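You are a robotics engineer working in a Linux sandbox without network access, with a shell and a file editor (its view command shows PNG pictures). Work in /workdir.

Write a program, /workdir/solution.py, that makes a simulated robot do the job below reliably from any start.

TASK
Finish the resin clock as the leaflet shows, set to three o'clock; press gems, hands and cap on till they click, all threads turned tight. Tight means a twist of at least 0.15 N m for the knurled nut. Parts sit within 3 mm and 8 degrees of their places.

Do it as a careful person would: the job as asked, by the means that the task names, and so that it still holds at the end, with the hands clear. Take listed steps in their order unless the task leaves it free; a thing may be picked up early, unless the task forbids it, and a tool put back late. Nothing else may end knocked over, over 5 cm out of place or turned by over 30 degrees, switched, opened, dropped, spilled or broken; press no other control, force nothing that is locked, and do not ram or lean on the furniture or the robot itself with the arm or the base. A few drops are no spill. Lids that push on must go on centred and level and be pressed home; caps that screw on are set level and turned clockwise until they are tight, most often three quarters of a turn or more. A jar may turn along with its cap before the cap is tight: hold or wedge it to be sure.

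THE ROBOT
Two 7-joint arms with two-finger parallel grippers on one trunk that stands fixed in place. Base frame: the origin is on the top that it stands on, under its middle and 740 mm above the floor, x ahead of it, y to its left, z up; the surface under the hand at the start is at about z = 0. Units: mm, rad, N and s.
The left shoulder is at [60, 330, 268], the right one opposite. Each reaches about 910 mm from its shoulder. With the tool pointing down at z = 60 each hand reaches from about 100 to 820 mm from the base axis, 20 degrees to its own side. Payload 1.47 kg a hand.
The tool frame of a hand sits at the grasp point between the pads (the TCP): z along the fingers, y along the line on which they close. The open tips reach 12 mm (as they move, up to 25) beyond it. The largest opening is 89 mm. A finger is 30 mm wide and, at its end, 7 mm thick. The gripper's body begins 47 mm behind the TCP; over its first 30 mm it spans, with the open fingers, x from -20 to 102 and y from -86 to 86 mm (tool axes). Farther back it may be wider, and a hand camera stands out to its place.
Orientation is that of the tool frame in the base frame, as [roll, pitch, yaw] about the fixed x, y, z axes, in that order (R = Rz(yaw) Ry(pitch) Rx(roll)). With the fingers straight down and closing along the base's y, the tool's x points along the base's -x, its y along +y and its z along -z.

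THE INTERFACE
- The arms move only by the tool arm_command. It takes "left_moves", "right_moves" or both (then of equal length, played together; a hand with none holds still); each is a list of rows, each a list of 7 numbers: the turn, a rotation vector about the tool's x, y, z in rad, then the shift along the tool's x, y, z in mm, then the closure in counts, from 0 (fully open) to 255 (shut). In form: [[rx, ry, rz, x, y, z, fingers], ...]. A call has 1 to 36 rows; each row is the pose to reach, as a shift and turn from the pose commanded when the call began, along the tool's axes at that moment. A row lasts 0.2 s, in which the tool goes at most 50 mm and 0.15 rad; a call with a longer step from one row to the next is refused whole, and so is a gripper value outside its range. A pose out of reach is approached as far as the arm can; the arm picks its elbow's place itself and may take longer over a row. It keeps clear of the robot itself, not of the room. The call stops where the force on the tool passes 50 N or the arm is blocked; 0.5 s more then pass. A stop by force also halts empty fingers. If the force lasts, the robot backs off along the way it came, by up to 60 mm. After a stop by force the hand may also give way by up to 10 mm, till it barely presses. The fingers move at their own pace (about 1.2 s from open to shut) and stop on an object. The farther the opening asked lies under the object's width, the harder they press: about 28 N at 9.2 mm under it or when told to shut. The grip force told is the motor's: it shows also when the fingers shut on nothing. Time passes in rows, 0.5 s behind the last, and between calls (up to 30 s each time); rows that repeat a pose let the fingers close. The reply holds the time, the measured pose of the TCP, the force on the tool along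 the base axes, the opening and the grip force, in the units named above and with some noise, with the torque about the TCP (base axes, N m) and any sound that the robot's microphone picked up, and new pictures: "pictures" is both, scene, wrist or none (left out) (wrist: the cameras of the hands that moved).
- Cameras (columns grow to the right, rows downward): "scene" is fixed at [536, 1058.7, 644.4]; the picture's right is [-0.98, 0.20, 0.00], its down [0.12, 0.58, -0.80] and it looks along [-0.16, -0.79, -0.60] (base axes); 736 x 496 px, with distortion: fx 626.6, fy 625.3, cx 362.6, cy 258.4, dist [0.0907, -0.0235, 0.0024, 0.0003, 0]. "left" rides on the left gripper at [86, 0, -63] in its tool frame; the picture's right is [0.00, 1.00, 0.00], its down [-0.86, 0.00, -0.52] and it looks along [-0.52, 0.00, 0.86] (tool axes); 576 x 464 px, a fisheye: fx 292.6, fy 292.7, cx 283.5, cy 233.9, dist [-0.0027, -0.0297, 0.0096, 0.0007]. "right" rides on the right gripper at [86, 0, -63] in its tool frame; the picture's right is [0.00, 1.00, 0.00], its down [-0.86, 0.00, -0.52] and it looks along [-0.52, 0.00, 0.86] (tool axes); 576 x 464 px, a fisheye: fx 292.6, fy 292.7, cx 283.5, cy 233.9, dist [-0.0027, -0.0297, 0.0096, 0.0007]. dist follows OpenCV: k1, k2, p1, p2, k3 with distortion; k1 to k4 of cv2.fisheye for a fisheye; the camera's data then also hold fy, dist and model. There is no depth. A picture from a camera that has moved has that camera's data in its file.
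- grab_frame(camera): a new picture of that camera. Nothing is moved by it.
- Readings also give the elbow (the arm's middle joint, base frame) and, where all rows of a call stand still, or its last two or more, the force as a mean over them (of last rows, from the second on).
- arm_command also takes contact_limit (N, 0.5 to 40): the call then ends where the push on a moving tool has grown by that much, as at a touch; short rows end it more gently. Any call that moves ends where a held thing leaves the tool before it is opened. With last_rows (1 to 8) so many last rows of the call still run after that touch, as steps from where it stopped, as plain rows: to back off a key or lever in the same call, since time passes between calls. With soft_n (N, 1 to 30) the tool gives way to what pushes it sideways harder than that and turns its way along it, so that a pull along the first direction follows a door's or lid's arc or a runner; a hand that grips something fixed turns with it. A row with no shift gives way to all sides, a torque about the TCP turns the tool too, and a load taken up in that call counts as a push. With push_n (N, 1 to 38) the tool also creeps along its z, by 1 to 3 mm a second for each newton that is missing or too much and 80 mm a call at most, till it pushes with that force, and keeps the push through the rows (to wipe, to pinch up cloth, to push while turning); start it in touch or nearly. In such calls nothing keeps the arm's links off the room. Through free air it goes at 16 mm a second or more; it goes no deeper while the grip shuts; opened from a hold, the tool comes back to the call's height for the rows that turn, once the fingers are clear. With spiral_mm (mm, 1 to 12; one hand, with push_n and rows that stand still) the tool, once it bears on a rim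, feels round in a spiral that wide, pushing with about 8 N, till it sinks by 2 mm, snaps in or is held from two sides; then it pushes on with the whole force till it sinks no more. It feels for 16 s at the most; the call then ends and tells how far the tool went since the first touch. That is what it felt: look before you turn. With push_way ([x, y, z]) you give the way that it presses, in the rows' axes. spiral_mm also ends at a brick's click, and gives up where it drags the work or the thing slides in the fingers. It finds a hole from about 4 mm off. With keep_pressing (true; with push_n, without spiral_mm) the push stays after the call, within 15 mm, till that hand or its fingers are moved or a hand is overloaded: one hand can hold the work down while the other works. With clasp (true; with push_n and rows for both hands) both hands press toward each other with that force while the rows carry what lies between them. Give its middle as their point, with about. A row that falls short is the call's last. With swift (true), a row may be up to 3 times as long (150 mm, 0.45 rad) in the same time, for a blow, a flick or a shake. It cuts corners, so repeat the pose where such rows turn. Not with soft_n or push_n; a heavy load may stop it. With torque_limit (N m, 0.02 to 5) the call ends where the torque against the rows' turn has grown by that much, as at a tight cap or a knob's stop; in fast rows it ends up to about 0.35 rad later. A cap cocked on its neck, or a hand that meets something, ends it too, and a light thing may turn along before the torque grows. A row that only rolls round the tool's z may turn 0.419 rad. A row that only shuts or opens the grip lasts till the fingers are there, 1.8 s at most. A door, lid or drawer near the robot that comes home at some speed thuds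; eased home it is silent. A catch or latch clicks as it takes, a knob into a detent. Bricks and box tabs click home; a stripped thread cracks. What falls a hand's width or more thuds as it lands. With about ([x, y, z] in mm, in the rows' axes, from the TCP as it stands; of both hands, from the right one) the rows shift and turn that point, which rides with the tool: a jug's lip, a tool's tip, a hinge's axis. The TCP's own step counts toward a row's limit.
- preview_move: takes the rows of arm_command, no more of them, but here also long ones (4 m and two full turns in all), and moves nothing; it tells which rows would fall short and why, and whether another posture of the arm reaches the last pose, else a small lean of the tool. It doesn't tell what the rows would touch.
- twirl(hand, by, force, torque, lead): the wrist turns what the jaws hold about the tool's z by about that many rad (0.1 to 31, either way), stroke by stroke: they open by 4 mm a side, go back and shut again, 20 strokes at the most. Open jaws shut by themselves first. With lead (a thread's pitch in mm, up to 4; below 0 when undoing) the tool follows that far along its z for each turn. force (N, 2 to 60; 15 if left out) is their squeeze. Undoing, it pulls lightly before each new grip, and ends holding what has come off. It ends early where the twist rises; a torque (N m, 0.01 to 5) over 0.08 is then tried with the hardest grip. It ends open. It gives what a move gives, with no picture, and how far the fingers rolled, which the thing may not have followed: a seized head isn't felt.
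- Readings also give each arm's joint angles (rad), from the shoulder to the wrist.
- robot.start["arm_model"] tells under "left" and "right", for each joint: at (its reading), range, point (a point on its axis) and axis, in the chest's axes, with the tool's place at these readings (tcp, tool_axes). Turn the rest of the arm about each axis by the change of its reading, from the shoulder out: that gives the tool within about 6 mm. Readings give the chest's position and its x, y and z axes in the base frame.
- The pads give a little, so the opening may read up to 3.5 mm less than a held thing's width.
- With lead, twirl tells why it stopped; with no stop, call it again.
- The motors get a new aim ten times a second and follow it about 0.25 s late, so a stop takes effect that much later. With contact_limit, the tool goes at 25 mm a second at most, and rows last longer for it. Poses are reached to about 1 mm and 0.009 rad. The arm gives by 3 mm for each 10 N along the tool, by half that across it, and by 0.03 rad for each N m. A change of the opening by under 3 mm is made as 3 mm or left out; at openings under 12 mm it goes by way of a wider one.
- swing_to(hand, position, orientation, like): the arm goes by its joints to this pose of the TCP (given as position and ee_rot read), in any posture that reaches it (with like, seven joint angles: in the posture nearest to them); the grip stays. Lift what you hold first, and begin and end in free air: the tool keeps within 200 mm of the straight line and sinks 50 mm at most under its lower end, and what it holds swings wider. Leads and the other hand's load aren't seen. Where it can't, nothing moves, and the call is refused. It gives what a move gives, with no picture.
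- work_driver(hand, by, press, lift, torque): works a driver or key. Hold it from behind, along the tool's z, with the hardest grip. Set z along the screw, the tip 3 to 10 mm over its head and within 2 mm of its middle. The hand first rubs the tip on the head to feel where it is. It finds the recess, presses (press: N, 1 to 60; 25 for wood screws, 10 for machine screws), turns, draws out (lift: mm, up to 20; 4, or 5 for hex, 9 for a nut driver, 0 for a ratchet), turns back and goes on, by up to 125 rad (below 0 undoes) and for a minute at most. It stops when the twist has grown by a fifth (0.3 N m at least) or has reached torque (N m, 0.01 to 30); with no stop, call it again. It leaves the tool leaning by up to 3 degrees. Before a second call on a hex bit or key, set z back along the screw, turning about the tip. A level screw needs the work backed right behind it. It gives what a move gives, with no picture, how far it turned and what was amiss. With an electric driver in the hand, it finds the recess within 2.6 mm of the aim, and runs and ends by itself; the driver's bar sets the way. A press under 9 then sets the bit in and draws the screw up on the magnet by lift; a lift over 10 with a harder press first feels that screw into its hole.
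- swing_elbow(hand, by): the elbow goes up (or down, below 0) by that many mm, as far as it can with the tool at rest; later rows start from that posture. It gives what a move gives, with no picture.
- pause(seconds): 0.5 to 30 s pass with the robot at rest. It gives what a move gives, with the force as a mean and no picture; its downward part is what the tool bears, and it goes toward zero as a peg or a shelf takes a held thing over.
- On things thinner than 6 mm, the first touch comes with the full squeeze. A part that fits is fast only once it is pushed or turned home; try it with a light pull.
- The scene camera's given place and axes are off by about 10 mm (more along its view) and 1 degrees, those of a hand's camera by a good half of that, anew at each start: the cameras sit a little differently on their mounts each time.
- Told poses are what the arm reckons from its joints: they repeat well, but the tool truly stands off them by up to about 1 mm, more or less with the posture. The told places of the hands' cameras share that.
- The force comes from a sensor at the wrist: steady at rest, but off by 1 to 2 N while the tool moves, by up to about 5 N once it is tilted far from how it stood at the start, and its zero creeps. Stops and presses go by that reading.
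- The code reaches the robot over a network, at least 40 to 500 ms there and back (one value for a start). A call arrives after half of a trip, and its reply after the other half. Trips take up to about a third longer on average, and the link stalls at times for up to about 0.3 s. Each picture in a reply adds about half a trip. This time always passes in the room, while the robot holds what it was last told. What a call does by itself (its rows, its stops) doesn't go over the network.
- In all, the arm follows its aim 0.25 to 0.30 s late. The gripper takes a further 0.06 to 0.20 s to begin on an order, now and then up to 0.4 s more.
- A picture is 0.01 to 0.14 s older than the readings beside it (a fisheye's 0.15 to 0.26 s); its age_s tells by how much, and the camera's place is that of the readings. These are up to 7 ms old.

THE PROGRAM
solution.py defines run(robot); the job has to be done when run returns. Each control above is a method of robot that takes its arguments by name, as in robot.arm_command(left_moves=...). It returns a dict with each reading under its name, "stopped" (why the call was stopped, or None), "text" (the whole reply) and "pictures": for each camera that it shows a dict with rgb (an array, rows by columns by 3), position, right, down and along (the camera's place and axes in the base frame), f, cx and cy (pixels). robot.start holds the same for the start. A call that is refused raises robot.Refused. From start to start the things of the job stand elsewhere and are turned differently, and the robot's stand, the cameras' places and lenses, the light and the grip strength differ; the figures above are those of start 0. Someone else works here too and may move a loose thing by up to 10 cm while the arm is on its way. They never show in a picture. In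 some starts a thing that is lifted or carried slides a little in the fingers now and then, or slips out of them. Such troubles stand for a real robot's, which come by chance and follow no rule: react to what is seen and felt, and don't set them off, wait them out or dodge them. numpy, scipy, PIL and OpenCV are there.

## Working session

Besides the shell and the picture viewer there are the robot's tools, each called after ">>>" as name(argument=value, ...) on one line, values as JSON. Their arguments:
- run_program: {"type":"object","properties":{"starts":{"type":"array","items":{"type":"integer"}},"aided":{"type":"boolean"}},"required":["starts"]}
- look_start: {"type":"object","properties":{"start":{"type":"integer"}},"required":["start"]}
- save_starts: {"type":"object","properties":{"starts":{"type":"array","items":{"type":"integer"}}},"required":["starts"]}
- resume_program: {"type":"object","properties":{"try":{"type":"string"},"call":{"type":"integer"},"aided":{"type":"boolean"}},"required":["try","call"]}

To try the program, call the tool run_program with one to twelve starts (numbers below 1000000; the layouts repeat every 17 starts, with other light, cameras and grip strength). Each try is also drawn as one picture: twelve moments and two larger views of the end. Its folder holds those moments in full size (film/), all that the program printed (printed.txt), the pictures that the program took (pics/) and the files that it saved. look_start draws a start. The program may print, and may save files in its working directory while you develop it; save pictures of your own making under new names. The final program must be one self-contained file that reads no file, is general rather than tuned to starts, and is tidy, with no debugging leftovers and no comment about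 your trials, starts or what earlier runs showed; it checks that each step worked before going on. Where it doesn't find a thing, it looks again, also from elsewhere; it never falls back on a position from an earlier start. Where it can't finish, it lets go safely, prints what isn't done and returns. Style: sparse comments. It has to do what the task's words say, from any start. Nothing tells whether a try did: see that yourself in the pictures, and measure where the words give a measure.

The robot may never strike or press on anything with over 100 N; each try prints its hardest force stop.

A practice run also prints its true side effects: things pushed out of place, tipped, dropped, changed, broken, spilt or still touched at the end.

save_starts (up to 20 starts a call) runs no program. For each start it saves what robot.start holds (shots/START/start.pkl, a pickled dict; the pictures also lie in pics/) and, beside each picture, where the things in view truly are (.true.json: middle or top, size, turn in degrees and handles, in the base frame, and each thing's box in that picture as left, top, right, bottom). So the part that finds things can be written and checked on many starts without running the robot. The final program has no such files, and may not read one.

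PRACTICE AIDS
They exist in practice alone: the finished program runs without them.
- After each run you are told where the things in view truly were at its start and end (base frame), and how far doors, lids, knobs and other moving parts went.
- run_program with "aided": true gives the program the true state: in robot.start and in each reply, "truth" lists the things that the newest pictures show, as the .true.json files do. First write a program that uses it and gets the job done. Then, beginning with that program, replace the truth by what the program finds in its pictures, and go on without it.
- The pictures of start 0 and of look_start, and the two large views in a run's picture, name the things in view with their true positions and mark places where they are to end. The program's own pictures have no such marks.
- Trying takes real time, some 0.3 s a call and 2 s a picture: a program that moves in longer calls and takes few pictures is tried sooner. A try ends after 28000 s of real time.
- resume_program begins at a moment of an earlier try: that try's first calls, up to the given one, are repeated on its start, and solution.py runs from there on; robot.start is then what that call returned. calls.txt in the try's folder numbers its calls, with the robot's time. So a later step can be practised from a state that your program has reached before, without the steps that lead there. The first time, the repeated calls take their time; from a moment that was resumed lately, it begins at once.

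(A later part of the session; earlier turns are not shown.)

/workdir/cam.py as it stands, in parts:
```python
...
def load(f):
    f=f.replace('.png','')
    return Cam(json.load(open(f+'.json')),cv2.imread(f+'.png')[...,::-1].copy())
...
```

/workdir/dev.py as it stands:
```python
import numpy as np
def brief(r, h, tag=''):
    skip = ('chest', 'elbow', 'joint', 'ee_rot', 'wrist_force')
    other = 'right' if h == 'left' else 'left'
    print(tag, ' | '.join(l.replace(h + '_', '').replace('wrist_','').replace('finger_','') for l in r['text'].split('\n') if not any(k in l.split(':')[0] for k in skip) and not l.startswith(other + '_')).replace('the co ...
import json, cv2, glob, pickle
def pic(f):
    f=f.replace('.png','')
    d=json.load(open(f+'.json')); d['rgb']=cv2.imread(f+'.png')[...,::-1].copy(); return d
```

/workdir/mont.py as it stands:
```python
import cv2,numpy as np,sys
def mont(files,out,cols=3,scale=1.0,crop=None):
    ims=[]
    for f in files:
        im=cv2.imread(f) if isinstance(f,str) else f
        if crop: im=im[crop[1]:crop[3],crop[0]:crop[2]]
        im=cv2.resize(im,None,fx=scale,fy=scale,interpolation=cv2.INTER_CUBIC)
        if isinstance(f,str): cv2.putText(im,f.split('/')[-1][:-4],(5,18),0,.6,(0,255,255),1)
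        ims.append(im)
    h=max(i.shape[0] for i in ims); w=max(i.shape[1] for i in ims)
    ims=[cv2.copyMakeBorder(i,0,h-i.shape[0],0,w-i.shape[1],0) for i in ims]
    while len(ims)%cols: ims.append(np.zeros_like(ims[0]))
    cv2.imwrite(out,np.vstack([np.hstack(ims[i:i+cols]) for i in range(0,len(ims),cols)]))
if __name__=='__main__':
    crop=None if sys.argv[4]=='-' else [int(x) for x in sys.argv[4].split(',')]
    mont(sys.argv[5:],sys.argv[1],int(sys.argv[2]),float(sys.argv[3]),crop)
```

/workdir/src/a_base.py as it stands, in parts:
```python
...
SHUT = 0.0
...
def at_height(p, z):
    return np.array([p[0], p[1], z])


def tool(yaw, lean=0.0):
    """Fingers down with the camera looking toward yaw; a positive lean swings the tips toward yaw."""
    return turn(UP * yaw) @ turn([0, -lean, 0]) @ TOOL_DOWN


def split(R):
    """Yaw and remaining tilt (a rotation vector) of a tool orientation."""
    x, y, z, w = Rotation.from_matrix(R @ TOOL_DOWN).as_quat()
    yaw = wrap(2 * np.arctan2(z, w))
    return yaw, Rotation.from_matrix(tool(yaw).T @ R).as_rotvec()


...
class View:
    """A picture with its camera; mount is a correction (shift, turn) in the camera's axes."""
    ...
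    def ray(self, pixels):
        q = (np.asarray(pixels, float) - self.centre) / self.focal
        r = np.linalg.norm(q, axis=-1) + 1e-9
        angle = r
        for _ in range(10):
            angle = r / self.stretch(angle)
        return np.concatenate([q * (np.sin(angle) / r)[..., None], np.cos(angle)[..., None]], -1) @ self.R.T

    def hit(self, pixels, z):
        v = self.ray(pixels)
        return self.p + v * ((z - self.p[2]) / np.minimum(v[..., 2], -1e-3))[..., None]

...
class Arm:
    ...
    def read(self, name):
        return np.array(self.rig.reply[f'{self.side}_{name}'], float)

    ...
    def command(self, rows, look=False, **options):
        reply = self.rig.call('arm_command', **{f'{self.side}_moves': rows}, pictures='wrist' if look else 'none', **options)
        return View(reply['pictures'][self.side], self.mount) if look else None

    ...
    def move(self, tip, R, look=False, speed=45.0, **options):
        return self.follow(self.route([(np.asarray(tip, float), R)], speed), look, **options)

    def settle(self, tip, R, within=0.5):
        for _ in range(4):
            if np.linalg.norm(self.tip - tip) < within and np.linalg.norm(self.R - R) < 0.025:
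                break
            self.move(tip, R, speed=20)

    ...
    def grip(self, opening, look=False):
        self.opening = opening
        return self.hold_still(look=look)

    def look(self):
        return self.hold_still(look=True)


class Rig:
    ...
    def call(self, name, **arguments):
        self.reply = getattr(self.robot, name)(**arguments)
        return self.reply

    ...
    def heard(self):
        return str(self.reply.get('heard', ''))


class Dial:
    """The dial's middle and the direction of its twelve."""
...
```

View /workdir/v/a.png

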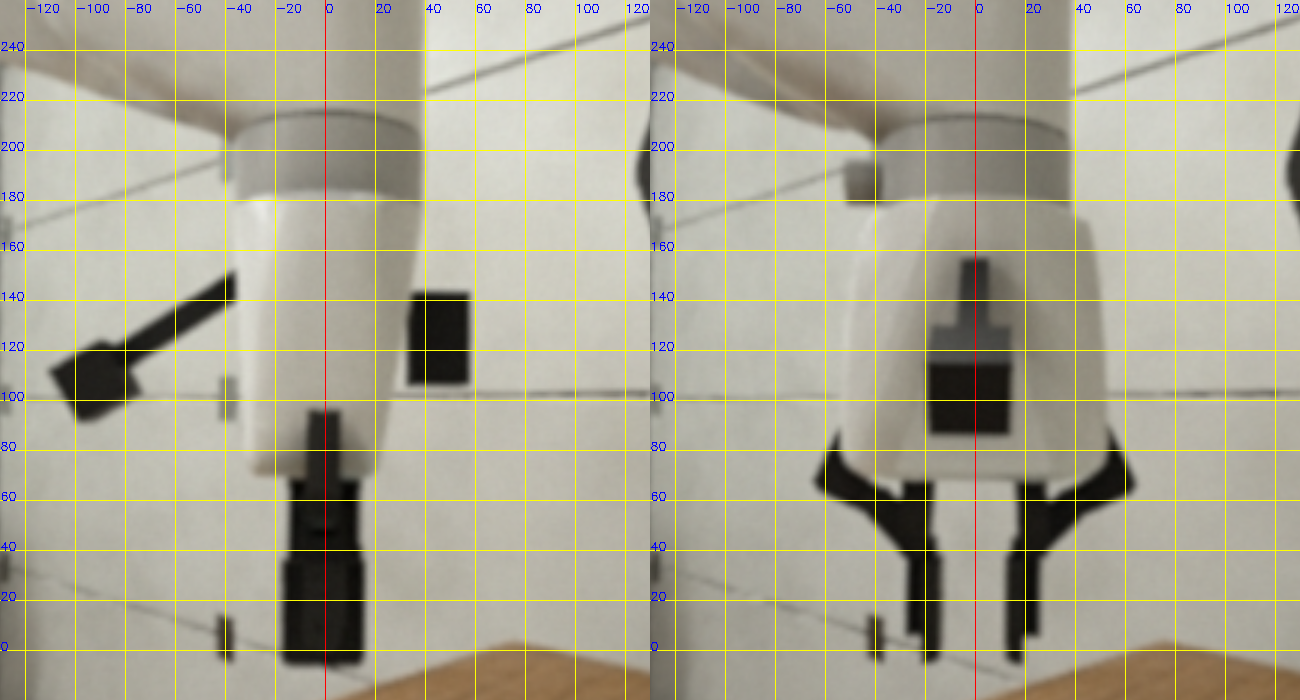

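View /workdir/v/b.png

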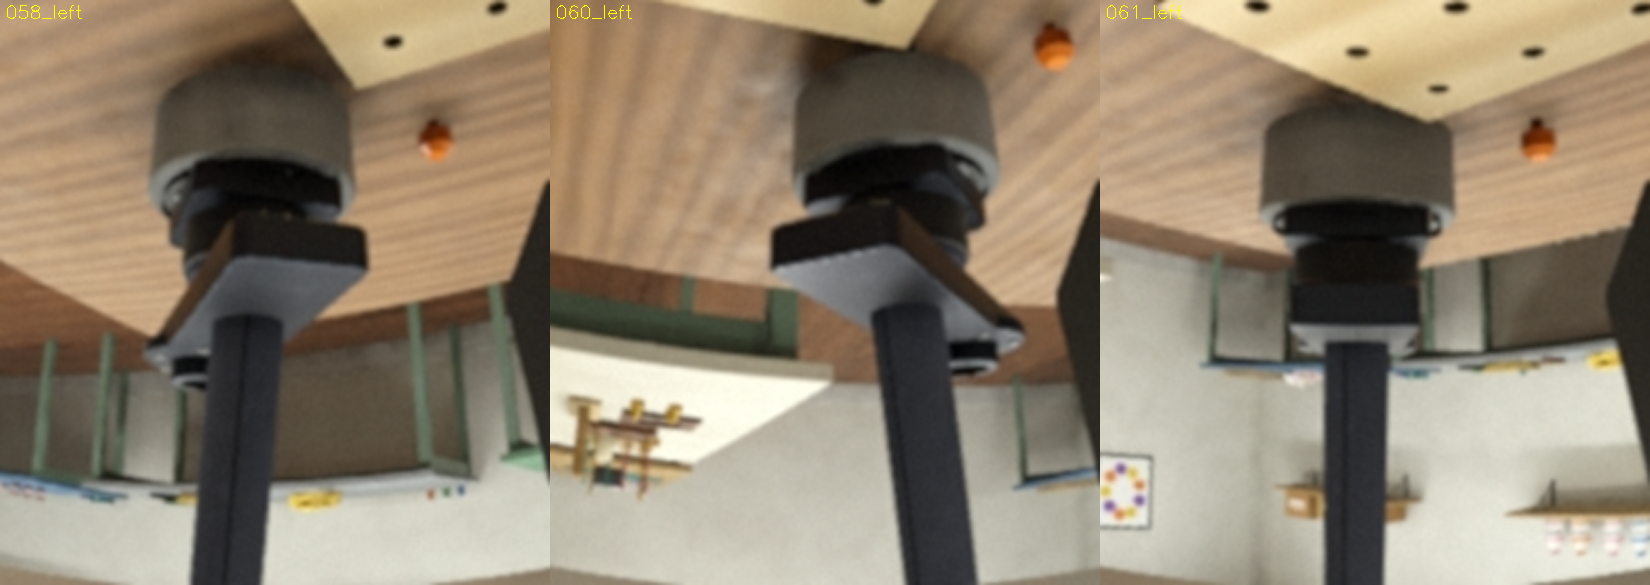

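```bash
cd /workdir; cat > t2.py <<'E'
exec(open('src/a_base.py').read())
from dev import pic
import pickle
np.set_printoptions(suppress=True, precision=1, linewidth=200)
cal=pickle.load(open('runs/008_start12/cal.pkl','rb'))
P='runs/008_start12/pics/'
V=[View(pic(P+f'0{n}_left'),cal['left'][0]) for n in (58,60,61)]
def tri(px):
    A=np.zeros((3,3));b=np.zeros(3)
    for i,(v,p) in enumerate(zip(V,px)):
        if p is None: continue
        d=v.ray(np.array([(p[0]-550*i)/2.5+180,p[1]/2.5+230])); M=np.eye(3)-np.outer(d,d); A+=M; b+=M@v.p
    return np.linalg.solve(A,b)
print(tri([(238,255),(772,268),(1291,325)]), tri([(366,265),(892,243),(1419,325)]), tri([(238,218),(774,232),(1291,285)]))
print(tri([(250,318),(912,310),(1357,342)]))
print(V[2].hit(np.array([(1357-1100)/2.5+180,103/2.5+230]),0), V[0].hit(np.array([250/2.5+180,62/2.5+230]),0))
print(tri([(436,140),(1054,47),(1538,143)]))
E
python3 t2.py; cat runs/008_start12/printed.txt | tail -5; ls runs/008_start12
```

```text
[ 69.   22.9 105.9] [ 70.5 -26.6 105.1] [67.7 23.3 90. ]
[ -4.9  -3.9 105.7]
[47.  -1.5  0. ] [47.6 14.   0. ]
[ 28.9 -91.4  13. ]
    arm_com 96.9 [113.7, -625.8, 335.3] [-1.531, -0.607, 0.096, 2.274, 0.061, 1.477, 1.435] [59.8, -204.9, 538.2] []
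    swing_e 97.8 [113.8, -625.4, 335.1] [-1.531, -0.609, 0.096, 2.276, 0.061, 1.475, 1.435] [59.8, -204.9, 538.2] ['right hand out of reach, approached as far as the arm can: row 1']
    arm_com 101.5 [208.2, 62.0, 173.4] [0.52, -0.44, 0.34, 2.597, 0.454, 1.136, 0.888] [-17.9, 355.0, 554.1] []
    arm_com 103.9 [206.6, -63.8, 173.8] [0.642, 0.099, 0.494, 2.075, 0.143, 1.23, 0.576] [105.0, 265.0, 554.9] []
    arm_com 106.1 [261.6, 0.1, 122.2] [0.482, 0.14, 0.353, 2.213, 0.344, 1.168, 0.642] [131.0, 273.0, 551.1] []
cal.pkl
calls.txt
film
film.png
pics
printed.txt
solution.py
```

```bash
cd /workdir; cat > exp.py <<'E'
exec(open('/workdir/src/a_base.py').read())
from dev import brief
import pickle
np.set_printoptions(suppress=True, precision=2, linewidth=200)
def setup(robot, cal='/workdir/runs/008_start12/cal.pkl'):
    rig = Rig(robot)
    c = pickle.load(open(cal,'rb'))
    for s,a in rig.arms.items():
        a.mount = c[s][0]; a.dial = Dial(*c[s][1][:2], c[s][2])
        if a.gap < 87: a.opening = a.gap
        if a.read('grip_force') > 5: a.opening = SHUT
    return rig, rig.arms['left'], rig.arms['right']
def B(a, tag=''): brief(a.rig.reply, a.side, tag + f' tip {a.tip}')
E
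cat > solution.py <<'E'
import sys; sys.path.insert(0, '/workdir')
exec(open('/workdir/exp.py').read())
def run(robot):
    rig, L, R = setup(robot)
    d = R.dial
    p = np.array([477., -366, 0]); yaw = np.radians(74 + 45)
    R.opening = 62
    R.move(at_height(p, 110), tool(yaw), look=True)
    R.move(at_height(p, 30), tool(yaw)); R.settle(at_height(p, 30), tool(yaw)); R.look()
    R.move(at_height(p, 1.5), tool(yaw), contact_limit=6); B(R, 'down')
    R.grip(SHUT); B(R, 'shut')
    R.move(at_height(p, 110), tool(yaw), look=True)
    yaw = d.yaw + np.pi / 2
    R.move(at_height(d.centre, 110), tool(yaw))
    R.move(at_height(d.centre, 84), tool(yaw)); R.settle(at_height(d.centre, 84), tool(yaw)); R.look()
    R.move(at_height(d.centre, 30), tool(yaw), contact_limit=4, look=True); B(R, 'on')
    R.grip(60)
    R.move(at_height(d.centre, 110), tool(yaw), look=True)
    p = np.array([530., -298, 0]); R.opening = 40
    R.move(at_height(p, 110), tool(yaw), look=True)
    R.move(at_height(p, 30), tool(yaw)); R.settle(at_height(p, 30), tool(yaw)); R.look()
    R.move(at_height(p, 2), tool(yaw), contact_limit=6); B(R, 'down')
    R.grip(SHUT); B(R, 'shut')
    R.move(at_height(p, 110), tool(yaw), look=True)
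    R.move(at_height(d.centre, 110), tool(yaw))
    R.move(at_height(d.centre, 84), tool(yaw)); R.settle(at_height(d.centre, 84), tool(yaw)); R.look()
    R.move(at_height(d.centre, 40), tool(yaw), contact_limit=4, look=True); B(R, 'on')
E
```

```text
(no output)
```

>>> resume_program(try="008_start12", call=29, aided=true)

```text
start 12: the program ran to its end; ended at 109 s after 35 calls; force stops 0; side effects: clock nut is still touched; picture: runs/009_start12/film.png
truly, at the start (base frame, mm): pink rosette middle [477.0, -366.0, 4.0], turned 74.0 degrees; red gem middle [136.0, -163.0, 11.0], turned -23.0 degrees; red gem middle [284.0, 53.0, 11.0], turned -152.0 degrees; black gem middle [234.0, -403.0, 11.0], turned 77.0 degrees; orange gem middle [186.0, 80.0, 11.0], turned -149.0 degrees; black gem middle [268.0, 156.0, 11.0], turned 146.0 degrees; green gem middle [373.0, -458.0, 11.0], turned 15.0 degrees; green gem middle [366.0, 3.0, 11.0], turned 134.0 degrees; black gem middle [177.0, -320.0, 11.0], turned 7.0 degrees; purple gem middle [243.0, 83.0, 11.0], turned 133.0 degrees; purple gem middle [251.0, 15.0, 11.0], turned -2.0 degrees; black gem middle [315.0, -18.0, 11.0], turned -26.0 degrees; knurled nut middle [530.0, -298.0, 5.0], turned 158.0 degrees; hour hand middle [651.0, -342.0, 5.0], turned -19.0 degrees; minute hand middle [324.0, -553.0, 5.0], turned -121.0 degrees; spindle cap middle [549.0, -410.0, 7.0], turned -123.0 degrees
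truly, at the end (base frame, mm): pink rosette middle [376.0, -220.0, 36.0], turned 90.0 degrees; red gem middle [136.0, -163.0, 11.0], turned -23.0 degrees; red gem middle [284.0, 53.0, 11.0], turned -152.0 degrees; black gem middle [234.0, -403.0, 11.0], turned 77.0 degrees; orange gem middle [186.0, 80.0, 11.0], turned -149.0 degrees; black gem middle [268.0, 156.0, 11.0], turned 146.0 degrees; green gem middle [373.0, -458.0, 11.0], turned 15.0 degrees; green gem middle [366.0, 3.0, 11.0], turned 134.0 degrees; black gem middle [177.0, -320.0, 11.0], turned 7.0 degrees; purple gem middle [243.0, 83.0, 11.0], turned 133.0 degrees; purple gem middle [251.0, 15.0, 11.0], turned -2.0 degrees; black gem middle [315.0, -18.0, 11.0], turned -26.0 degrees; knurled nut middle [375.0, -220.0, 49.0], turned 157.0 degrees; hour hand middle [651.0, -342.0, 5.0], turned -19.0 degrees; minute hand middle [324.0, -553.0, 5.0], turned -121.0 degrees; spindle cap middle [549.0, -410.0, 7.0], turned -123.0 degrees
down tip [ 476.3  -365.52    1.2 ] t: 73.7 | position: [476.3, -365.6, 26.2] | torque: [0.03, -0.04, 0.01] | gap: 61.9 | grip_force: 0.1
shut tip [ 476.3  -365.62    1.3 ] t: 75.7 | position: [476.3, -365.7, 26.3] | mean force: [-0.21, -0.21, 0.46] | torque: [0.03, -0.02, 0.01] | gap: 44.9 | grip_force: 27.2
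on tip [ 375.93 -218.4    33.  ] t: 87.0 | position: [375.9, -218.6, 58.0] | torque: [0.07, -0.02, 0.0] | gap: 44.9 | grip_force: 27.4 | stopped in row 3 (right hand): touch; 
down tip [ 529.99 -298.11    2.4 ] t: 98.3 | position: [530.0, -298.1, 27.4] | torque: [0.05, -0.03, 0.0] | gap: 40.1 | grip_force: 0.1
shut tip [ 529.89 -298.11    2.4 ] t: 99.7 | position: [529.9, -298.1, 27.4] | mean force: [-0.16, -0.34, 0.21] | torque: [0.06, 0.0, 0.01] | gap: 22.1 | grip_force: 27.5
on tip [ 376.16 -219.18   46.6 ] t: 108.5 | position: [376.1, -219.1, 71.6] | torque: [-0.01, 0.0, 0.03] | gap: 22.1 | grip_force: 27.5 | stopped in row 2 (right hand): touch;
```

```bash
cd /workdir; P=runs/009_start12/pics; ls $P | grep png | tr '\n' ' '; tail -36 runs/009_start12/calls.txt | tr '\n' ';'; python3 mont.py v/a.png 4 1.6 150,110,420,400 $(ls $P/*right.png | tail -12)
```

```text
041_right.png 047_right.png 051_right.png 059_right.png 060_right.png 063_right.png 064_right.png 071_right.png 075_right.png 081_right.png 082_right.png 29 63.6 s swing_elbow;30 67.7 s arm_command;31 68.7 s arm_command;32 69.5 s arm_command;33 70.3 s arm_command;34 71.2 s arm_command;35 72.0 s arm_command;36 73.7 s arm_command;37 75.7 s arm_command;38 77.3 s arm_command;39 79.1 s arm_command;40 79.9 s arm_command;41 80.7 s arm_command;42 81.5 s arm_command;43 82.3 s arm_command;44 83.1 s arm_command;45 84.0 s arm_command;46 87.0 s arm_command;47 88.2 s arm_command;48 89.6 s arm_command;49 91.5 s arm_command;50 92.5 s arm_command;51 93.3 s arm_command;52 94.1 s arm_command;53 95.0 s arm_command;54 95.8 s arm_command;55 96.6 s arm_command;56 98.3 s arm_command;57 99.7 s arm_command;58 101.3 s arm_command;59 102.8 s arm_command;60 103.6 s arm_command;61 104.4 s arm_command;62 105.2 s arm_command;63 106.0 s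 arm_command;64 108.5 s arm_command;
```

View /workdir/v/a.png

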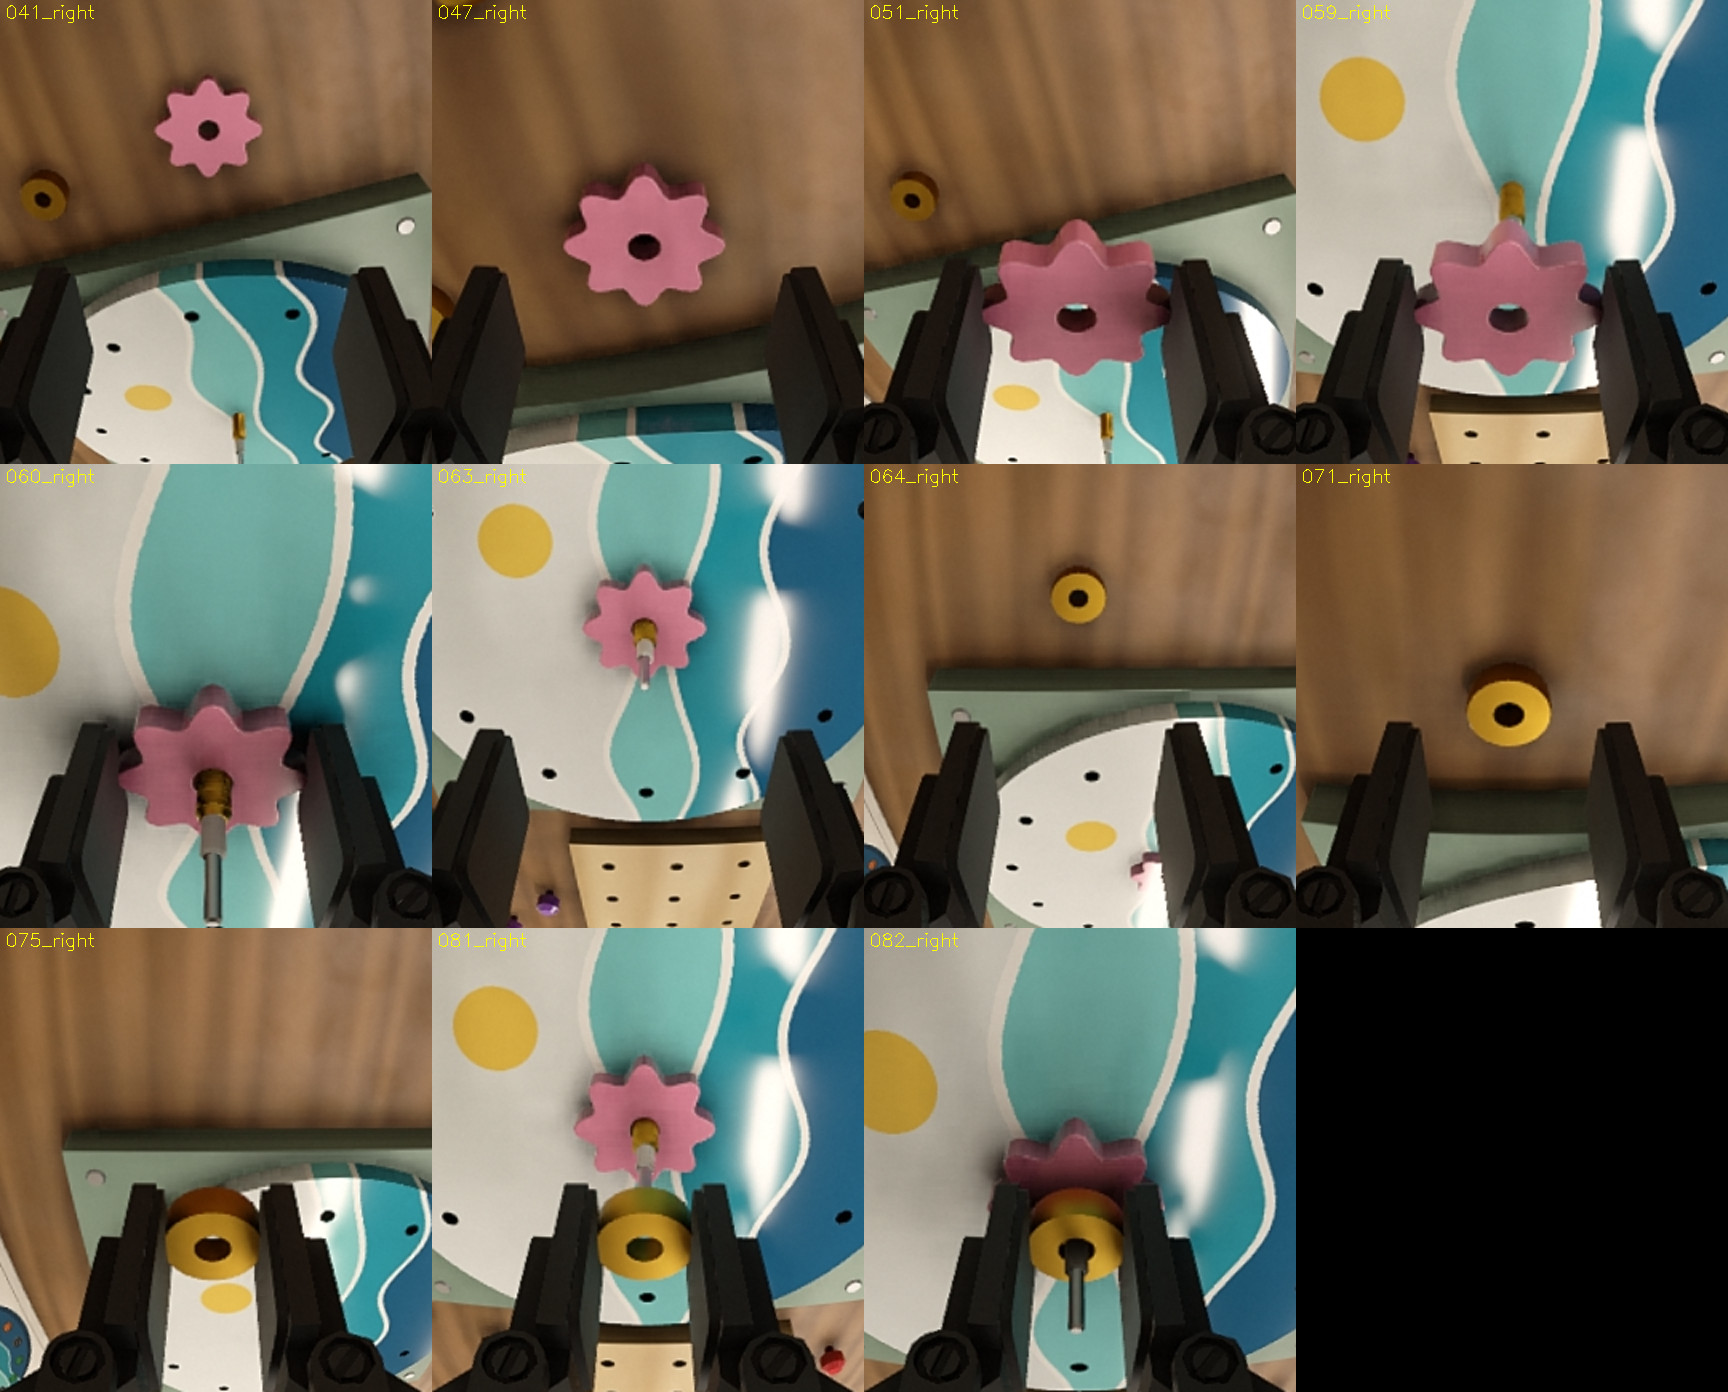

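```bash
cd /workdir; cat >> exp.py <<'E'
def T(rig, *names):
    print('   truth', [(t['name'], t['centre'], t['yaw'], t['tilt']) for t in rig.reply.get('truth', []) if any(n in t['name'] for n in names)])
E
cat > solution.py <<'E'
import sys; sys.path.insert(0, '/workdir')
exec(open('/workdir/exp.py').read())
def run(robot):
    rig, L, R = setup(robot)
    for k in range(7):
        r = rig.call('twirl', hand='right', by=6.28, torque=0.2, lead=1.0); B(R, 'twirl'); print([k for k in r if not k.startswith(('left','right_'))], R.read('joint angles'))
        R.opening = R.gap
        R.look(); T(rig, 'nut', 'rosette')
        if 'tight' in r['text'] or r['stopped']: break
E
```

```text
(no output)
```

>>> resume_program(try="009_start12", call=64, aided=true)

```text
start 12: the program ran to its end; ended at 292 s after 12 calls; force stops 0; side effects: none; picture: runs/010_start12/film.png
truly, at the start (base frame, mm): pink rosette middle [477.0, -366.0, 4.0], turned 74.0 degrees; red gem middle [136.0, -163.0, 11.0], turned -23.0 degrees; red gem middle [284.0, 53.0, 11.0], turned -152.0 degrees; black gem middle [234.0, -403.0, 11.0], turned 77.0 degrees; orange gem middle [186.0, 80.0, 11.0], turned -149.0 degrees; black gem middle [268.0, 156.0, 11.0], turned 146.0 degrees; green gem middle [373.0, -458.0, 11.0], turned 15.0 degrees; green gem middle [366.0, 3.0, 11.0], turned 134.0 degrees; black gem middle [177.0, -320.0, 11.0], turned 7.0 degrees; purple gem middle [243.0, 83.0, 11.0], turned 133.0 degrees; purple gem middle [251.0, 15.0, 11.0], turned -2.0 degrees; black gem middle [315.0, -18.0, 11.0], turned -26.0 degrees; knurled nut middle [530.0, -298.0, 5.0], turned 158.0 degrees; hour hand middle [651.0, -342.0, 5.0], turned -19.0 degrees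; minute hand middle [324.0, -553.0, 5.0], turned -121.0 degrees; spindle cap middle [549.0, -410.0, 7.0], turned -123.0 degrees
truly, at the end (base frame, mm): pink rosette middle [376.0, -219.0, 36.0], turned 84.0 degrees; red gem middle [136.0, -163.0, 11.0], turned -23.0 degrees; red gem middle [284.0, 53.0, 11.0], turned -152.0 degrees; black gem middle [234.0, -403.0, 11.0], turned 77.0 degrees; orange gem middle [186.0, 80.0, 11.0], turned -149.0 degrees; orange gem middle [27.0, -90.0, 11.0], turned 42.0 degrees; black gem middle [268.0, 156.0, 11.0], turned 146.0 degrees; green gem middle [373.0, -458.0, 11.0], turned 15.0 degrees; green gem middle [366.0, 3.0, 11.0], turned 134.0 degrees; black gem middle [177.0, -320.0, 11.0], turned 7.0 degrees; purple gem middle [243.0, 83.0, 11.0], turned 133.0 degrees; purple gem middle [251.0, 15.0, 11.0], turned -2.0 degrees; black gem middle [315.0, -18.0, 11.0], turned -26.0 degrees; knurled nut middle [375.0, -219.0, 44.0], turned 158.0 degrees; hour hand middle [651.0, -342.0, 5.0], turned -19.0 degrees; minute hand middle [324.0, -553.0, 5.0], turned -121.0 degrees
e: 0.1 | fingers rolled: 6.283 | strokes: 4
['stopped', 'text', 't', 'chest position', 'chest axes', 'fingers rolled', 'strokes', 'truth', 'pictures'] [-0.29 -0.17  0.66  2.71  0.18  0.58  1.01]
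   truth [('pink rosette', [376.0, -219.0, 36.0], 90.0, 0), ('knurled nut', [376.0, -219.0, 47.0], 157.0, 0), ('minute hand', [324.0, -553.0, 5.0], -121.0, 0)]
twirl tip [ 375.52 -219.03   44.3 ] t: 195.4 | position: [375.5, -218.7, 69.3] | mean force: [0.08, -0.24, 0.49] | torque: [0.04, 0.01, 0.0] | gap: 34.3 | grip_force: 0.1 | fingers rolled: 6.283 | strokes: 4
['stopped', 'text', 't', 'chest position', 'chest axes', 'fingers rolled', 'strokes', 'truth', 'pictures'] [-0.3  -0.17  0.68  2.72  0.18  0.57  1.01]
   truth [('pink rosette', [375.0, -219.0, 36.0], 89.0, 0), ('knurled nut', [375.0, -219.0, 47.0], 157.0, 0), ('minute hand', [324.0, -553.0, 5.0], -121.0, 0)]
twirl tip [ 375.69 -220.01   43.01] t: 225.2 | position: [375.7, -219.4, 68.0] | mean force: [-0.39, 0.31, 0.66] | torque: [-0.05, -0.04, 0.0] | gap: 34.3 | grip_force: 0.0 | fingers rolled: 6.283 | strokes: 4
['stopped', 'text', 't', 'chest position', 'chest axes', 'fingers rolled', 'strokes', 'truth', 'pictures'] [-0.32 -0.17  0.7   2.71  0.15  0.57  1.02]
   truth [('pink rosette', [375.0, -219.0, 36.0], 89.0, 0), ('knurled nut', [374.0, -219.0, 46.0], 158.0, 0), ('minute hand', [324.0, -553.0, 5.0], -121.0, 0)]
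twirl tip [ 376.13 -219.15   41.82] t: 254.6 | position: [376.2, -218.2, 66.8] | mean force: [-0.32, -0.17, 0.91] | torque: [0.02, -0.04, 0.0] | gap: 34.3 | grip_force: 0.1 | fingers rolled: 6.283 | strokes: 4
['stopped', 'text', 't', 'chest position', 'chest axes', 'fingers rolled', 'strokes', 'truth', 'pictures'] [-0.36 -0.16  0.75  2.71  0.14  0.58  1.05]
   truth [('pink rosette', [376.0, -219.0, 36.0], 89.0, 0), ('knurled nut', [375.0, -219.0, 45.0], 157.0, 0), ('minute hand', [324.0, -553.0, 5.0], -121.0, 0)]
twirl tip [ 376.13 -219.09   41.32] t: 291.6 | position: [376.1, -218.2, 66.3] | mean force: [-0.08, 0.27, 0.81] | torque: [-0.05, -0.03, 0.0] | gap: 34.3 | grip_force: 0.0 | fingers rolled: 5.445 | strokes: 5 | stopped: the twist at the wrist rose to the torque asked for
['stopped', 'text', 't', 'chest position', 'chest axes', 'fingers rolled', 'strokes', 'truth', 'pictures'] [-0.37 -0.16  0.75  2.71  0.14  0.57  1.03]
   truth [('pink rosette', [376.0, -219.0, 36.0], 84.0, 0), ('knurled nut', [375.0, -219.0, 44.0], 158.0, 0), ('minute hand', [324.0, -553.0, 5.0], -121.0, 0)]
```

```bash
cd /workdir; cut -c1-400 runs/010_start12/printed.txt; ls runs/010_start12 runs/010_start12/*/; tail -13 runs/010_start12/calls.txt
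```

```text
twirl tip [ 376.12 -218.78   46.2 ] t: 136.3 | position: [376.1, -218.7, 71.2] | mean force: [0.0, -0.02, 0.04] | torque: [-0.01, 0.0, 0.0] | gap: 34.3 | grip_force: 0.0 | fingers rolled: 6.283 | strokes: 4
['stopped', 'text', 't', 'chest position', 'chest axes', 'fingers rolled', 'strokes', 'truth', 'pictures'] [-0.28 -0.18  0.65  2.72  0.19  0.58  0.99]
   truth [('pink rosette', [376.0, -220.0, 36.0], 90.0, 0), ('knurled nut', [376.0, -219.0, 48.0], 157.0, 0), ('minute hand', [324.0, -553.0, 5.0], -121.0, 0)]
twirl tip [ 376.   -218.84   45.6 ] t: 165.9 | position: [376.0, -218.6, 70.6] | mean force: [-0.06, -0.24, 0.62] | torque: [0.04, -0.01, 0.01] | gap: 34.3 | grip_force: 0.1 | fingers rolled: 6.283 | strokes: 4
['stopped', 'text', 't', 'chest position', 'chest axes', 'fingers rolled', 'strokes', 'truth', 'pictures'] [-0.29 -0.17  0.66  2.71  0.18  0.58  1.01]
   truth [('pink rosette', [376.0, -219.0, 36.0], 90.0, 0), ('knurled nut', [376.0, -219.0, 47.0], 157.0, 0), ('minute hand', [324.0, -553.0, 5.0], -121.0, 0)]
twirl tip [ 375.52 -219.03   44.3 ] t: 195.4 | position: [375.5, -218.7, 69.3] | mean force: [0.08, -0.24, 0.49] | torque: [0.04, 0.01, 0.0] | gap: 34.3 | grip_force: 0.1 | fingers rolled: 6.283 | strokes: 4
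['stopped', 'text', 't', 'chest position', 'chest axes', 'fingers rolled', 'strokes', 'truth', 'pictures'] [-0.3  -0.17  0.68  2.72  0.18  0.57  1.01]
   truth [('pink rosette', [375.0, -219.0, 36.0], 89.0, 0), ('knurled nut', [375.0, -219.0, 47.0], 157.0, 0), ('minute hand', [324.0, -553.0, 5.0], -121.0, 0)]
twirl tip [ 375.69 -220.01   43.01] t: 225.2 | position: [375.7, -219.4, 68.0] | mean force: [-0.39, 0.31, 0.66] | torque: [-0.05, -0.04, 0.0] | gap: 34.3 | grip_force: 0.0 | fingers rolled: 6.283 | strokes: 4
['stopped', 'text', 't', 'chest position', 'chest axes', 'fingers rolled', 'strokes', 'truth', 'pictures'] [-0.32 -0.17  0.7   2.71  0.15  0.57  1.02]
   truth [('pink rosette', [375.0, -219.0, 36.0], 89.0, 0), ('knurled nut', [374.0, -219.0, 46.0], 158.0, 0), ('minute hand', [324.0, -553.0, 5.0], -121.0, 0)]
twirl tip [ 376.13 -219.15   41.82] t: 254.6 | position: [376.2, -218.2, 66.8] | mean force: [-0.32, -0.17, 0.91] | torque: [0.02, -0.04, 0.0] | gap: 34.3 | grip_force: 0.1 | fingers rolled: 6.283 | strokes: 4
['stopped', 'text', 't', 'chest position', 'chest axes', 'fingers rolled', 'strokes', 'truth', 'pictures'] [-0.36 -0.16  0.75  2.71  0.14  0.58  1.05]
   truth [('pink rosette', [376.0, -219.0, 36.0], 89.0, 0), ('knurled nut', [375.0, -219.0, 45.0], 157.0, 0), ('minute hand', [324.0, -553.0, 5.0], -121.0, 0)]
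twirl tip [ 376.13 -219.09   41.32] t: 291.6 | position: [376.1, -218.2, 66.3] | mean force: [-0.08, 0.27, 0.81] | torque: [-0.05, -0.03, 0.0] | gap: 34.3 | grip_force: 0.0 | fingers rolled: 5.445 | strokes: 5 | stopped: the twist at the wrist rose to the torque asked for
['stopped', 'text', 't', 'chest position', 'chest axes', 'fingers rolled', 'strokes', 'truth', 'pictures'] [-0.37 -0.16  0.75  2.71  0.14  0.57  1.03]
   truth [('pink rosette', [376.0, -219.0, 36.0], 84.0, 0), ('knurled nut', [375.0, -219.0, 44.0], 158.0, 0), ('minute hand', [324.0, -553.0, 5.0], -121.0, 0)]
runs/010_start12:
calls.txt
film
film.png
pics
printed.txt
solution.py

runs/010_start12/film/:
00_63s.png
01_69s.png
02_81s.png
03_87s.png
04_93s.png
05_98s.png
06_136s.png
07_166s.png
08_195s.png
09_225s.png
10_292s.png
11_292s.png

runs/010_start12/pics/:
084_right.json
084_right.png
087_right.json
087_right.png
090_right.json
090_right.png
093_right.json
093_right.png
096_right.json
096_right.png
099_right.json
099_right.png
102_right.json
102_right.png
64 108.5 s arm_command
65 136.3 s twirl
66 137.1 s arm_command
67 165.9 s twirl
68 166.7 s arm_command
69 195.4 s twirl
70 196.2 s arm_command
71 225.2 s twirl
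72 226.0 s arm_command
73 254.6 s twirl
74 255.4 s arm_command
75 291.6 s twirl
76 292.4 s arm_command
```

```bash
cd /workdir; cat > solution.py <<'E'
import sys; sys.path.insert(0, '/workdir')
exec(open('/workdir/exp.py').read())
def run(robot):
    rig, L, R = setup(robot)
    R.settle(at_height(R.dial.centre, 43), tool(split(R.R)[0]))
    r = rig.call('twirl', hand='right', by=4.0, torque=0.2, lead=0.75); B(R, 'twirl'); R.opening = R.gap
    R.look(); T(rig, 'nut', 'rosette')
    R.grip(SHUT); B(R)
    for k in range(30):
        a = 0.15 if k < 6 else 0.07
        R.command([[0, 0, a, 0, 0, 0, 255]] * 3, look=True)
        t = {x['name']: x for x in rig.reply['truth']}
        print(k, round(np.degrees(split(R.R)[0]), 1), R.read('wrist_torque'), R.read('wrist_force'), t['knurled nut']['yaw'], t['knurled nut']['centre'], t['pink rosette']['yaw'], rig.heard())
        if 'crack' in rig.reply['text']: break
E
```

```text
(no output)
```

>>> resume_program(try="010_start12", call=74, aided=true)

```text
start 12: the program ran to its end; ended at 311 s after 34 calls; force stops 0; side effects: clock nut is still touched; picture: runs/011_start12/film.png
truly, at the start (base frame, mm): pink rosette middle [477.0, -366.0, 4.0], turned 74.0 degrees; red gem middle [136.0, -163.0, 11.0], turned -23.0 degrees; red gem middle [284.0, 53.0, 11.0], turned -152.0 degrees; black gem middle [234.0, -403.0, 11.0], turned 77.0 degrees; orange gem middle [186.0, 80.0, 11.0], turned -149.0 degrees; black gem middle [268.0, 156.0, 11.0], turned 146.0 degrees; green gem middle [373.0, -458.0, 11.0], turned 15.0 degrees; green gem middle [366.0, 3.0, 11.0], turned 134.0 degrees; black gem middle [177.0, -320.0, 11.0], turned 7.0 degrees; purple gem middle [243.0, 83.0,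 11.0], turned 133.0 degrees; purple gem middle [251.0, 15.0, 11.0], turned -2.0 degrees; black gem middle [315.0, -18.0, 11.0], turned -26.0 degrees; knurled nut middle [530.0, -298.0, 5.0], turned 158.0 degrees; hour hand middle [651.0, -342.0, 5.0], turned -19.0 degrees; minute hand middle [324.0, -553.0, 5.0], turned -121.0 degrees; spindle cap middle [549.0, -410.0, 7.0], turned -123.0 degrees
truly, at the end (base frame, mm): pink rosette middle [376.0, -220.0, 36.0], turned 88.0 degrees; red gem middle [136.0, -163.0, 11.0], turned -23.0 degrees; red gem middle [284.0, 53.0, 11.0], turned -152.0 degrees; black gem middle [234.0, -403.0, 11.0], turned 77.0 degrees; orange gem middle [186.0, 80.0, 11.0], turned -149.0 degrees; orange gem middle [27.0, -90.0, 11.0], turned 42.0 degrees; black gem middle [268.0, 156.0, 11.0], turned 146.0 degrees; green gem middle [373.0, -458.0, 11.0], turned 15.0 degrees; green gem middle [366.0, 3.0, 11.0], turned 134.0 degrees; black gem middle [177.0, -320.0, 11.0], turned 7.0 degrees; purple gem middle [243.0, 83.0, 11.0], turned 133.0 degrees; purple gem middle [251.0, 15.0, 11.0], turned -2.0 degrees; black gem middle [315.0, -18.0, 11.0], turned -26.0 degrees; knurled nut middle [375.0, -219.0, 45.0], turned 177.0 degrees; hour hand middle [651.0, -342.0, 5.0], turned -19.0 degrees; minute hand middle [324.0, -553.0, 5.0], turned -121.0 degrees
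.8 | position: [375.7, -219.0, 67.0] | mean force: [-0.01, 0.23, 0.56] | torque: [-0.06, 0.01, -0.01] | gap: 22.4 | grip_force: 27.8
0 78.1 [-0.05 -0.01 -0.01] [0.  0.  0.8] -80.0 [375.0, -219.0, 45.0] 88.0 
1 69.5 [-0.02 -0.01  0.  ] [-0.2  0.5  0.7] -89.0 [375.0, -219.0, 45.0] 88.0 
2 60.8 [-0.01  0.   -0.02] [-0.1  0.1  0.8] -98.0 [375.0, -219.0, 45.0] 88.0 
3 52.5 [-0.03  0.03 -0.02] [0.1 0.1 0.7] -106.0 [375.0, -219.0, 45.0] 88.0 
4 43.6 [ 0.01 -0.03 -0.03] [-0.4  0.4  1. ] -115.0 [375.0, -219.0, 45.0] 88.0 
5 35.1 [-0.05  0.02 -0.02] [0.  0.5 0.7] -123.0 [375.0, -219.0, 45.0] 88.0 
6 31.0 [-0.04  0.02 -0.01] [-0.1  0.6  0.7] -127.0 [375.0, -219.0, 45.0] 88.0 
7 27.0 [-0.06  0.01  0.  ] [0.  0.3 0.7] -131.0 [375.0, -219.0, 45.0] 88.0 
8 23.3 [-0.02  0.01  0.01] [0.2 0.3 0.7] -135.0 [375.0, -219.0, 45.0] 88.0 
9 19.3 [-0.05 -0.04  0.  ] [ 0.   0.8 -0.1] -139.0 [374.0, -219.0, 45.0] 89.0 
10 15.0 [ 0.    0.   -0.02] [-0.9 -0.3  0.7] -143.0 [375.0, -219.0, 45.0] 89.0 
11 11.0 [-0.07  0.02  0.  ] [-0.4  1.2  0.8] -147.0 [375.0, -219.0, 45.0] 89.0 
12 7.2 [ 0.03 -0.01  0.03] [ 0.8  0.6 -2.1] -151.0 [374.0, -219.0, 45.0] 89.0 
13 2.9 [ 0.09 -0.05  0.02] [-0.4  0.6  0.5] -155.0 [375.0, -219.0, 45.0] 88.0 
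14 -1.2 [-0.05  0.01  0.01] [0.6 1.  0.4] -159.0 [375.0, -219.0, 45.0] 88.0 
15 -4.8 [ 0.05 -0.01  0.01] [ 0.3  0.5 -2.1] -163.0 [374.0, -219.0, 45.0] 89.0 
16 -9.1 [-0.08  0.    0.02] [ 0.   0.1 -0.6] -167.0 [375.0, -219.0, 45.0] 88.0 
17 -13.0 [-0.01  0.02  0.  ] [ 0.3  0.6 -2.2] -171.0 [374.0, -219.0, 45.0] 89.0 
18 -16.9 [-0.03  0.02  0.  ] [-1.   0.4  0.1] -175.0 [375.0, -219.0, 45.0] 88.0 
19 -21.1 [ 0.   -0.02  0.02] [ 0.4  0.9 -2.1] -179.0 [375.0, -219.0, 45.0] 88.0 
20 -25.0 [0.   0.03 0.01] [ 0.6  0.5 -2. ] 177.0 [375.0, -219.0, 45.0] 88.0 
21 -25.4 [-0.01  0.04  0.02] [-1.4  0.5 -1.9] 177.0 [375.0, -219.0, 45.0] 88.0 
22 -25.4 [-0.04  0.04  0.03] [-2.1  0.5 -2.2] 177.0 [375.0, -219.0, 45.0] 88.0 
23 -25.4 [-0.03  0.06  0.02] [-2.3  0.5 -2.2] 177.0 [375.0, -219.0, 45.0] 88.0 
24 -25.4 [-0.06  0.06  0.03] [-2.3  0.6 -2.3] 177.0 [375.0, -219.0, 45.0] 88.0 
25 -25.4 [-0.04  0.04  0.03] [-2.6  0.5 -2.1] 177.0 [375.0, -219.0, 45.0] 88.0 
26 -25.4 [-0.05  0.07  0.03] [-2.3  0.5 -2.2] 177.0 [375.0, -219.0, 45.0] 88.0 
27 -25.4 [-0.04  0.03  0.02] [-2.6  0.5 -2.2] 177.0 [375.0, -219.0, 45.0] 88.0 
28 -25.4 [-0.05  0.05  0.03] [-2.4  0.5 -2.2] 177.0 [375.0, -219.0, 45.0] 88.0 
29 -25.4 [-0.05  0.07  0.02] [-2.3  0.5 -2.1] 177.0 [375.0, -219.0, 45.0] 88.0
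```

```bash
cd /workdir; cut -c1-300 runs/011_start12/printed.txt
```

```text
twirl tip [ 375.69 -219.05   42.  ] t: 274.6 | position: [375.7, -219.0, 67.0] | mean force: [-0.11, 0.27, 0.47] | torque: [-0.04, 0.01, 0.0] | gap: 34.3 | grip_force: 0.1 | fingers rolled: 3.997 | strokes: 3
   truth [('pink rosette', [376.0, -219.0, 36.0], 88.0, 0), ('knurled nut', [375.0, -219.0, 45.0], -72.0, 0), ('minute hand', [324.0, -553.0, 5.0], -121.0, 0)]
 tip [ 375.69 -219.05   42.  ] t: 276.8 | position: [375.7, -219.0, 67.0] | mean force: [-0.01, 0.23, 0.56] | torque: [-0.06, 0.01, -0.01] | gap: 22.4 | grip_force: 27.8
0 78.1 [-0.05 -0.01 -0.01] [0.  0.  0.8] -80.0 [375.0, -219.0, 45.0] 88.0 
1 69.5 [-0.02 -0.01  0.  ] [-0.2  0.5  0.7] -89.0 [375.0, -219.0, 45.0] 88.0 
2 60.8 [-0.01  0.   -0.02] [-0.1  0.1  0.8] -98.0 [375.0, -219.0, 45.0] 88.0 
3 52.5 [-0.03  0.03 -0.02] [0.1 0.1 0.7] -106.0 [375.0, -219.0, 45.0] 88.0 
4 43.6 [ 0.01 -0.03 -0.03] [-0.4  0.4  1. ] -115.0 [375.0, -219.0, 45.0] 88.0 
5 35.1 [-0.05  0.02 -0.02] [0.  0.5 0.7] -123.0 [375.0, -219.0, 45.0] 88.0 
6 31.0 [-0.04  0.02 -0.01] [-0.1  0.6  0.7] -127.0 [375.0, -219.0, 45.0] 88.0 
7 27.0 [-0.06  0.01  0.  ] [0.  0.3 0.7] -131.0 [375.0, -219.0, 45.0] 88.0 
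8 23.3 [-0.02  0.01  0.01] [0.2 0.3 0.7] -135.0 [375.0, -219.0, 45.0] 88.0 
9 19.3 [-0.05 -0.04  0.  ] [ 0.   0.8 -0.1] -139.0 [374.0, -219.0, 45.0] 89.0 
10 15.0 [ 0.    0.   -0.02] [-0.9 -0.3  0.7] -143.0 [375.0, -219.0, 45.0] 89.0 
11 11.0 [-0.07  0.02  0.  ] [-0.4  1.2  0.8] -147.0 [375.0, -219.0, 45.0] 89.0 
12 7.2 [ 0.03 -0.01  0.03] [ 0.8  0.6 -2.1] -151.0 [374.0, -219.0, 45.0] 89.0 
13 2.9 [ 0.09 -0.05  0.02] [-0.4  0.6  0.5] -155.0 [375.0, -219.0, 45.0] 88.0 
14 -1.2 [-0.05  0.01  0.01] [0.6 1.  0.4] -159.0 [375.0, -219.0, 45.0] 88.0 
15 -4.8 [ 0.05 -0.01  0.01] [ 0.3  0.5 -2.1] -163.0 [374.0, -219.0, 45.0] 89.0 
16 -9.1 [-0.08  0.    0.02] [ 0.   0.1 -0.6] -167.0 [375.0, -219.0, 45.0] 88.0 
17 -13.0 [-0.01  0.02  0.  ] [ 0.3  0.6 -2.2] -171.0 [374.0, -219.0, 45.0] 89.0 
18 -16.9 [-0.03  0.02  0.  ] [-1.   0.4  0.1] -175.0 [375.0, -219.0, 45.0] 88.0 
19 -21.1 [ 0.   -0.02  0.02] [ 0.4  0.9 -2.1] -179.0 [375.0, -219.0, 45.0] 88.0 
20 -25.0 [0.   0.03 0.01] [ 0.6  0.5 -2. ] 177.0 [375.0, -219.0, 45.0] 88.0 
21 -25.4 [-0.01  0.04  0.02] [-1.4  0.5 -1.9] 177.0 [375.0, -219.0, 45.0] 88.0 
22 -25.4 [-0.04  0.04  0.03] [-2.1  0.5 -2.2] 177.0 [375.0, -219.0, 45.0] 88.0 
23 -25.4 [-0.03  0.06  0.02] [-2.3  0.5 -2.2] 177.0 [375.0, -219.0, 45.0] 88.0 
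24 -25.4 [-0.06  0.06  0.03] [-2.3  0.6 -2.3] 177.0 [375.0, -219.0, 45.0] 88.0 
25 -25.4 [-0.04  0.04  0.03] [-2.6  0.5 -2.1] 177.0 [375.0, -219.0, 45.0] 88.0 
26 -25.4 [-0.05  0.07  0.03] [-2.3  0.5 -2.2] 177.0 [375.0, -219.0, 45.0] 88.0 
27 -25.4 [-0.04  0.03  0.02] [-2.6  0.5 -2.2] 177.0 [375.0, -219.0, 45.0] 88.0 
28 -25.4 [-0.05  0.05  0.03] [-2.4  0.5 -2.2] 177.0 [375.0, -219.0, 45.0] 88.0 
29 -25.4 [-0.05  0.07  0.02] [-2.3  0.5 -2.1] 177.0 [375.0, -219.0, 45.0] 88.0 
```

```bash
cd /workdir; sed -i 's/by=4.0/by=5.7/; s/a = 0.15 if k < 6 else 0.07/a = 0.05/; s/range(30)/range(26)/' solution.py
```

```text
(no output)
```

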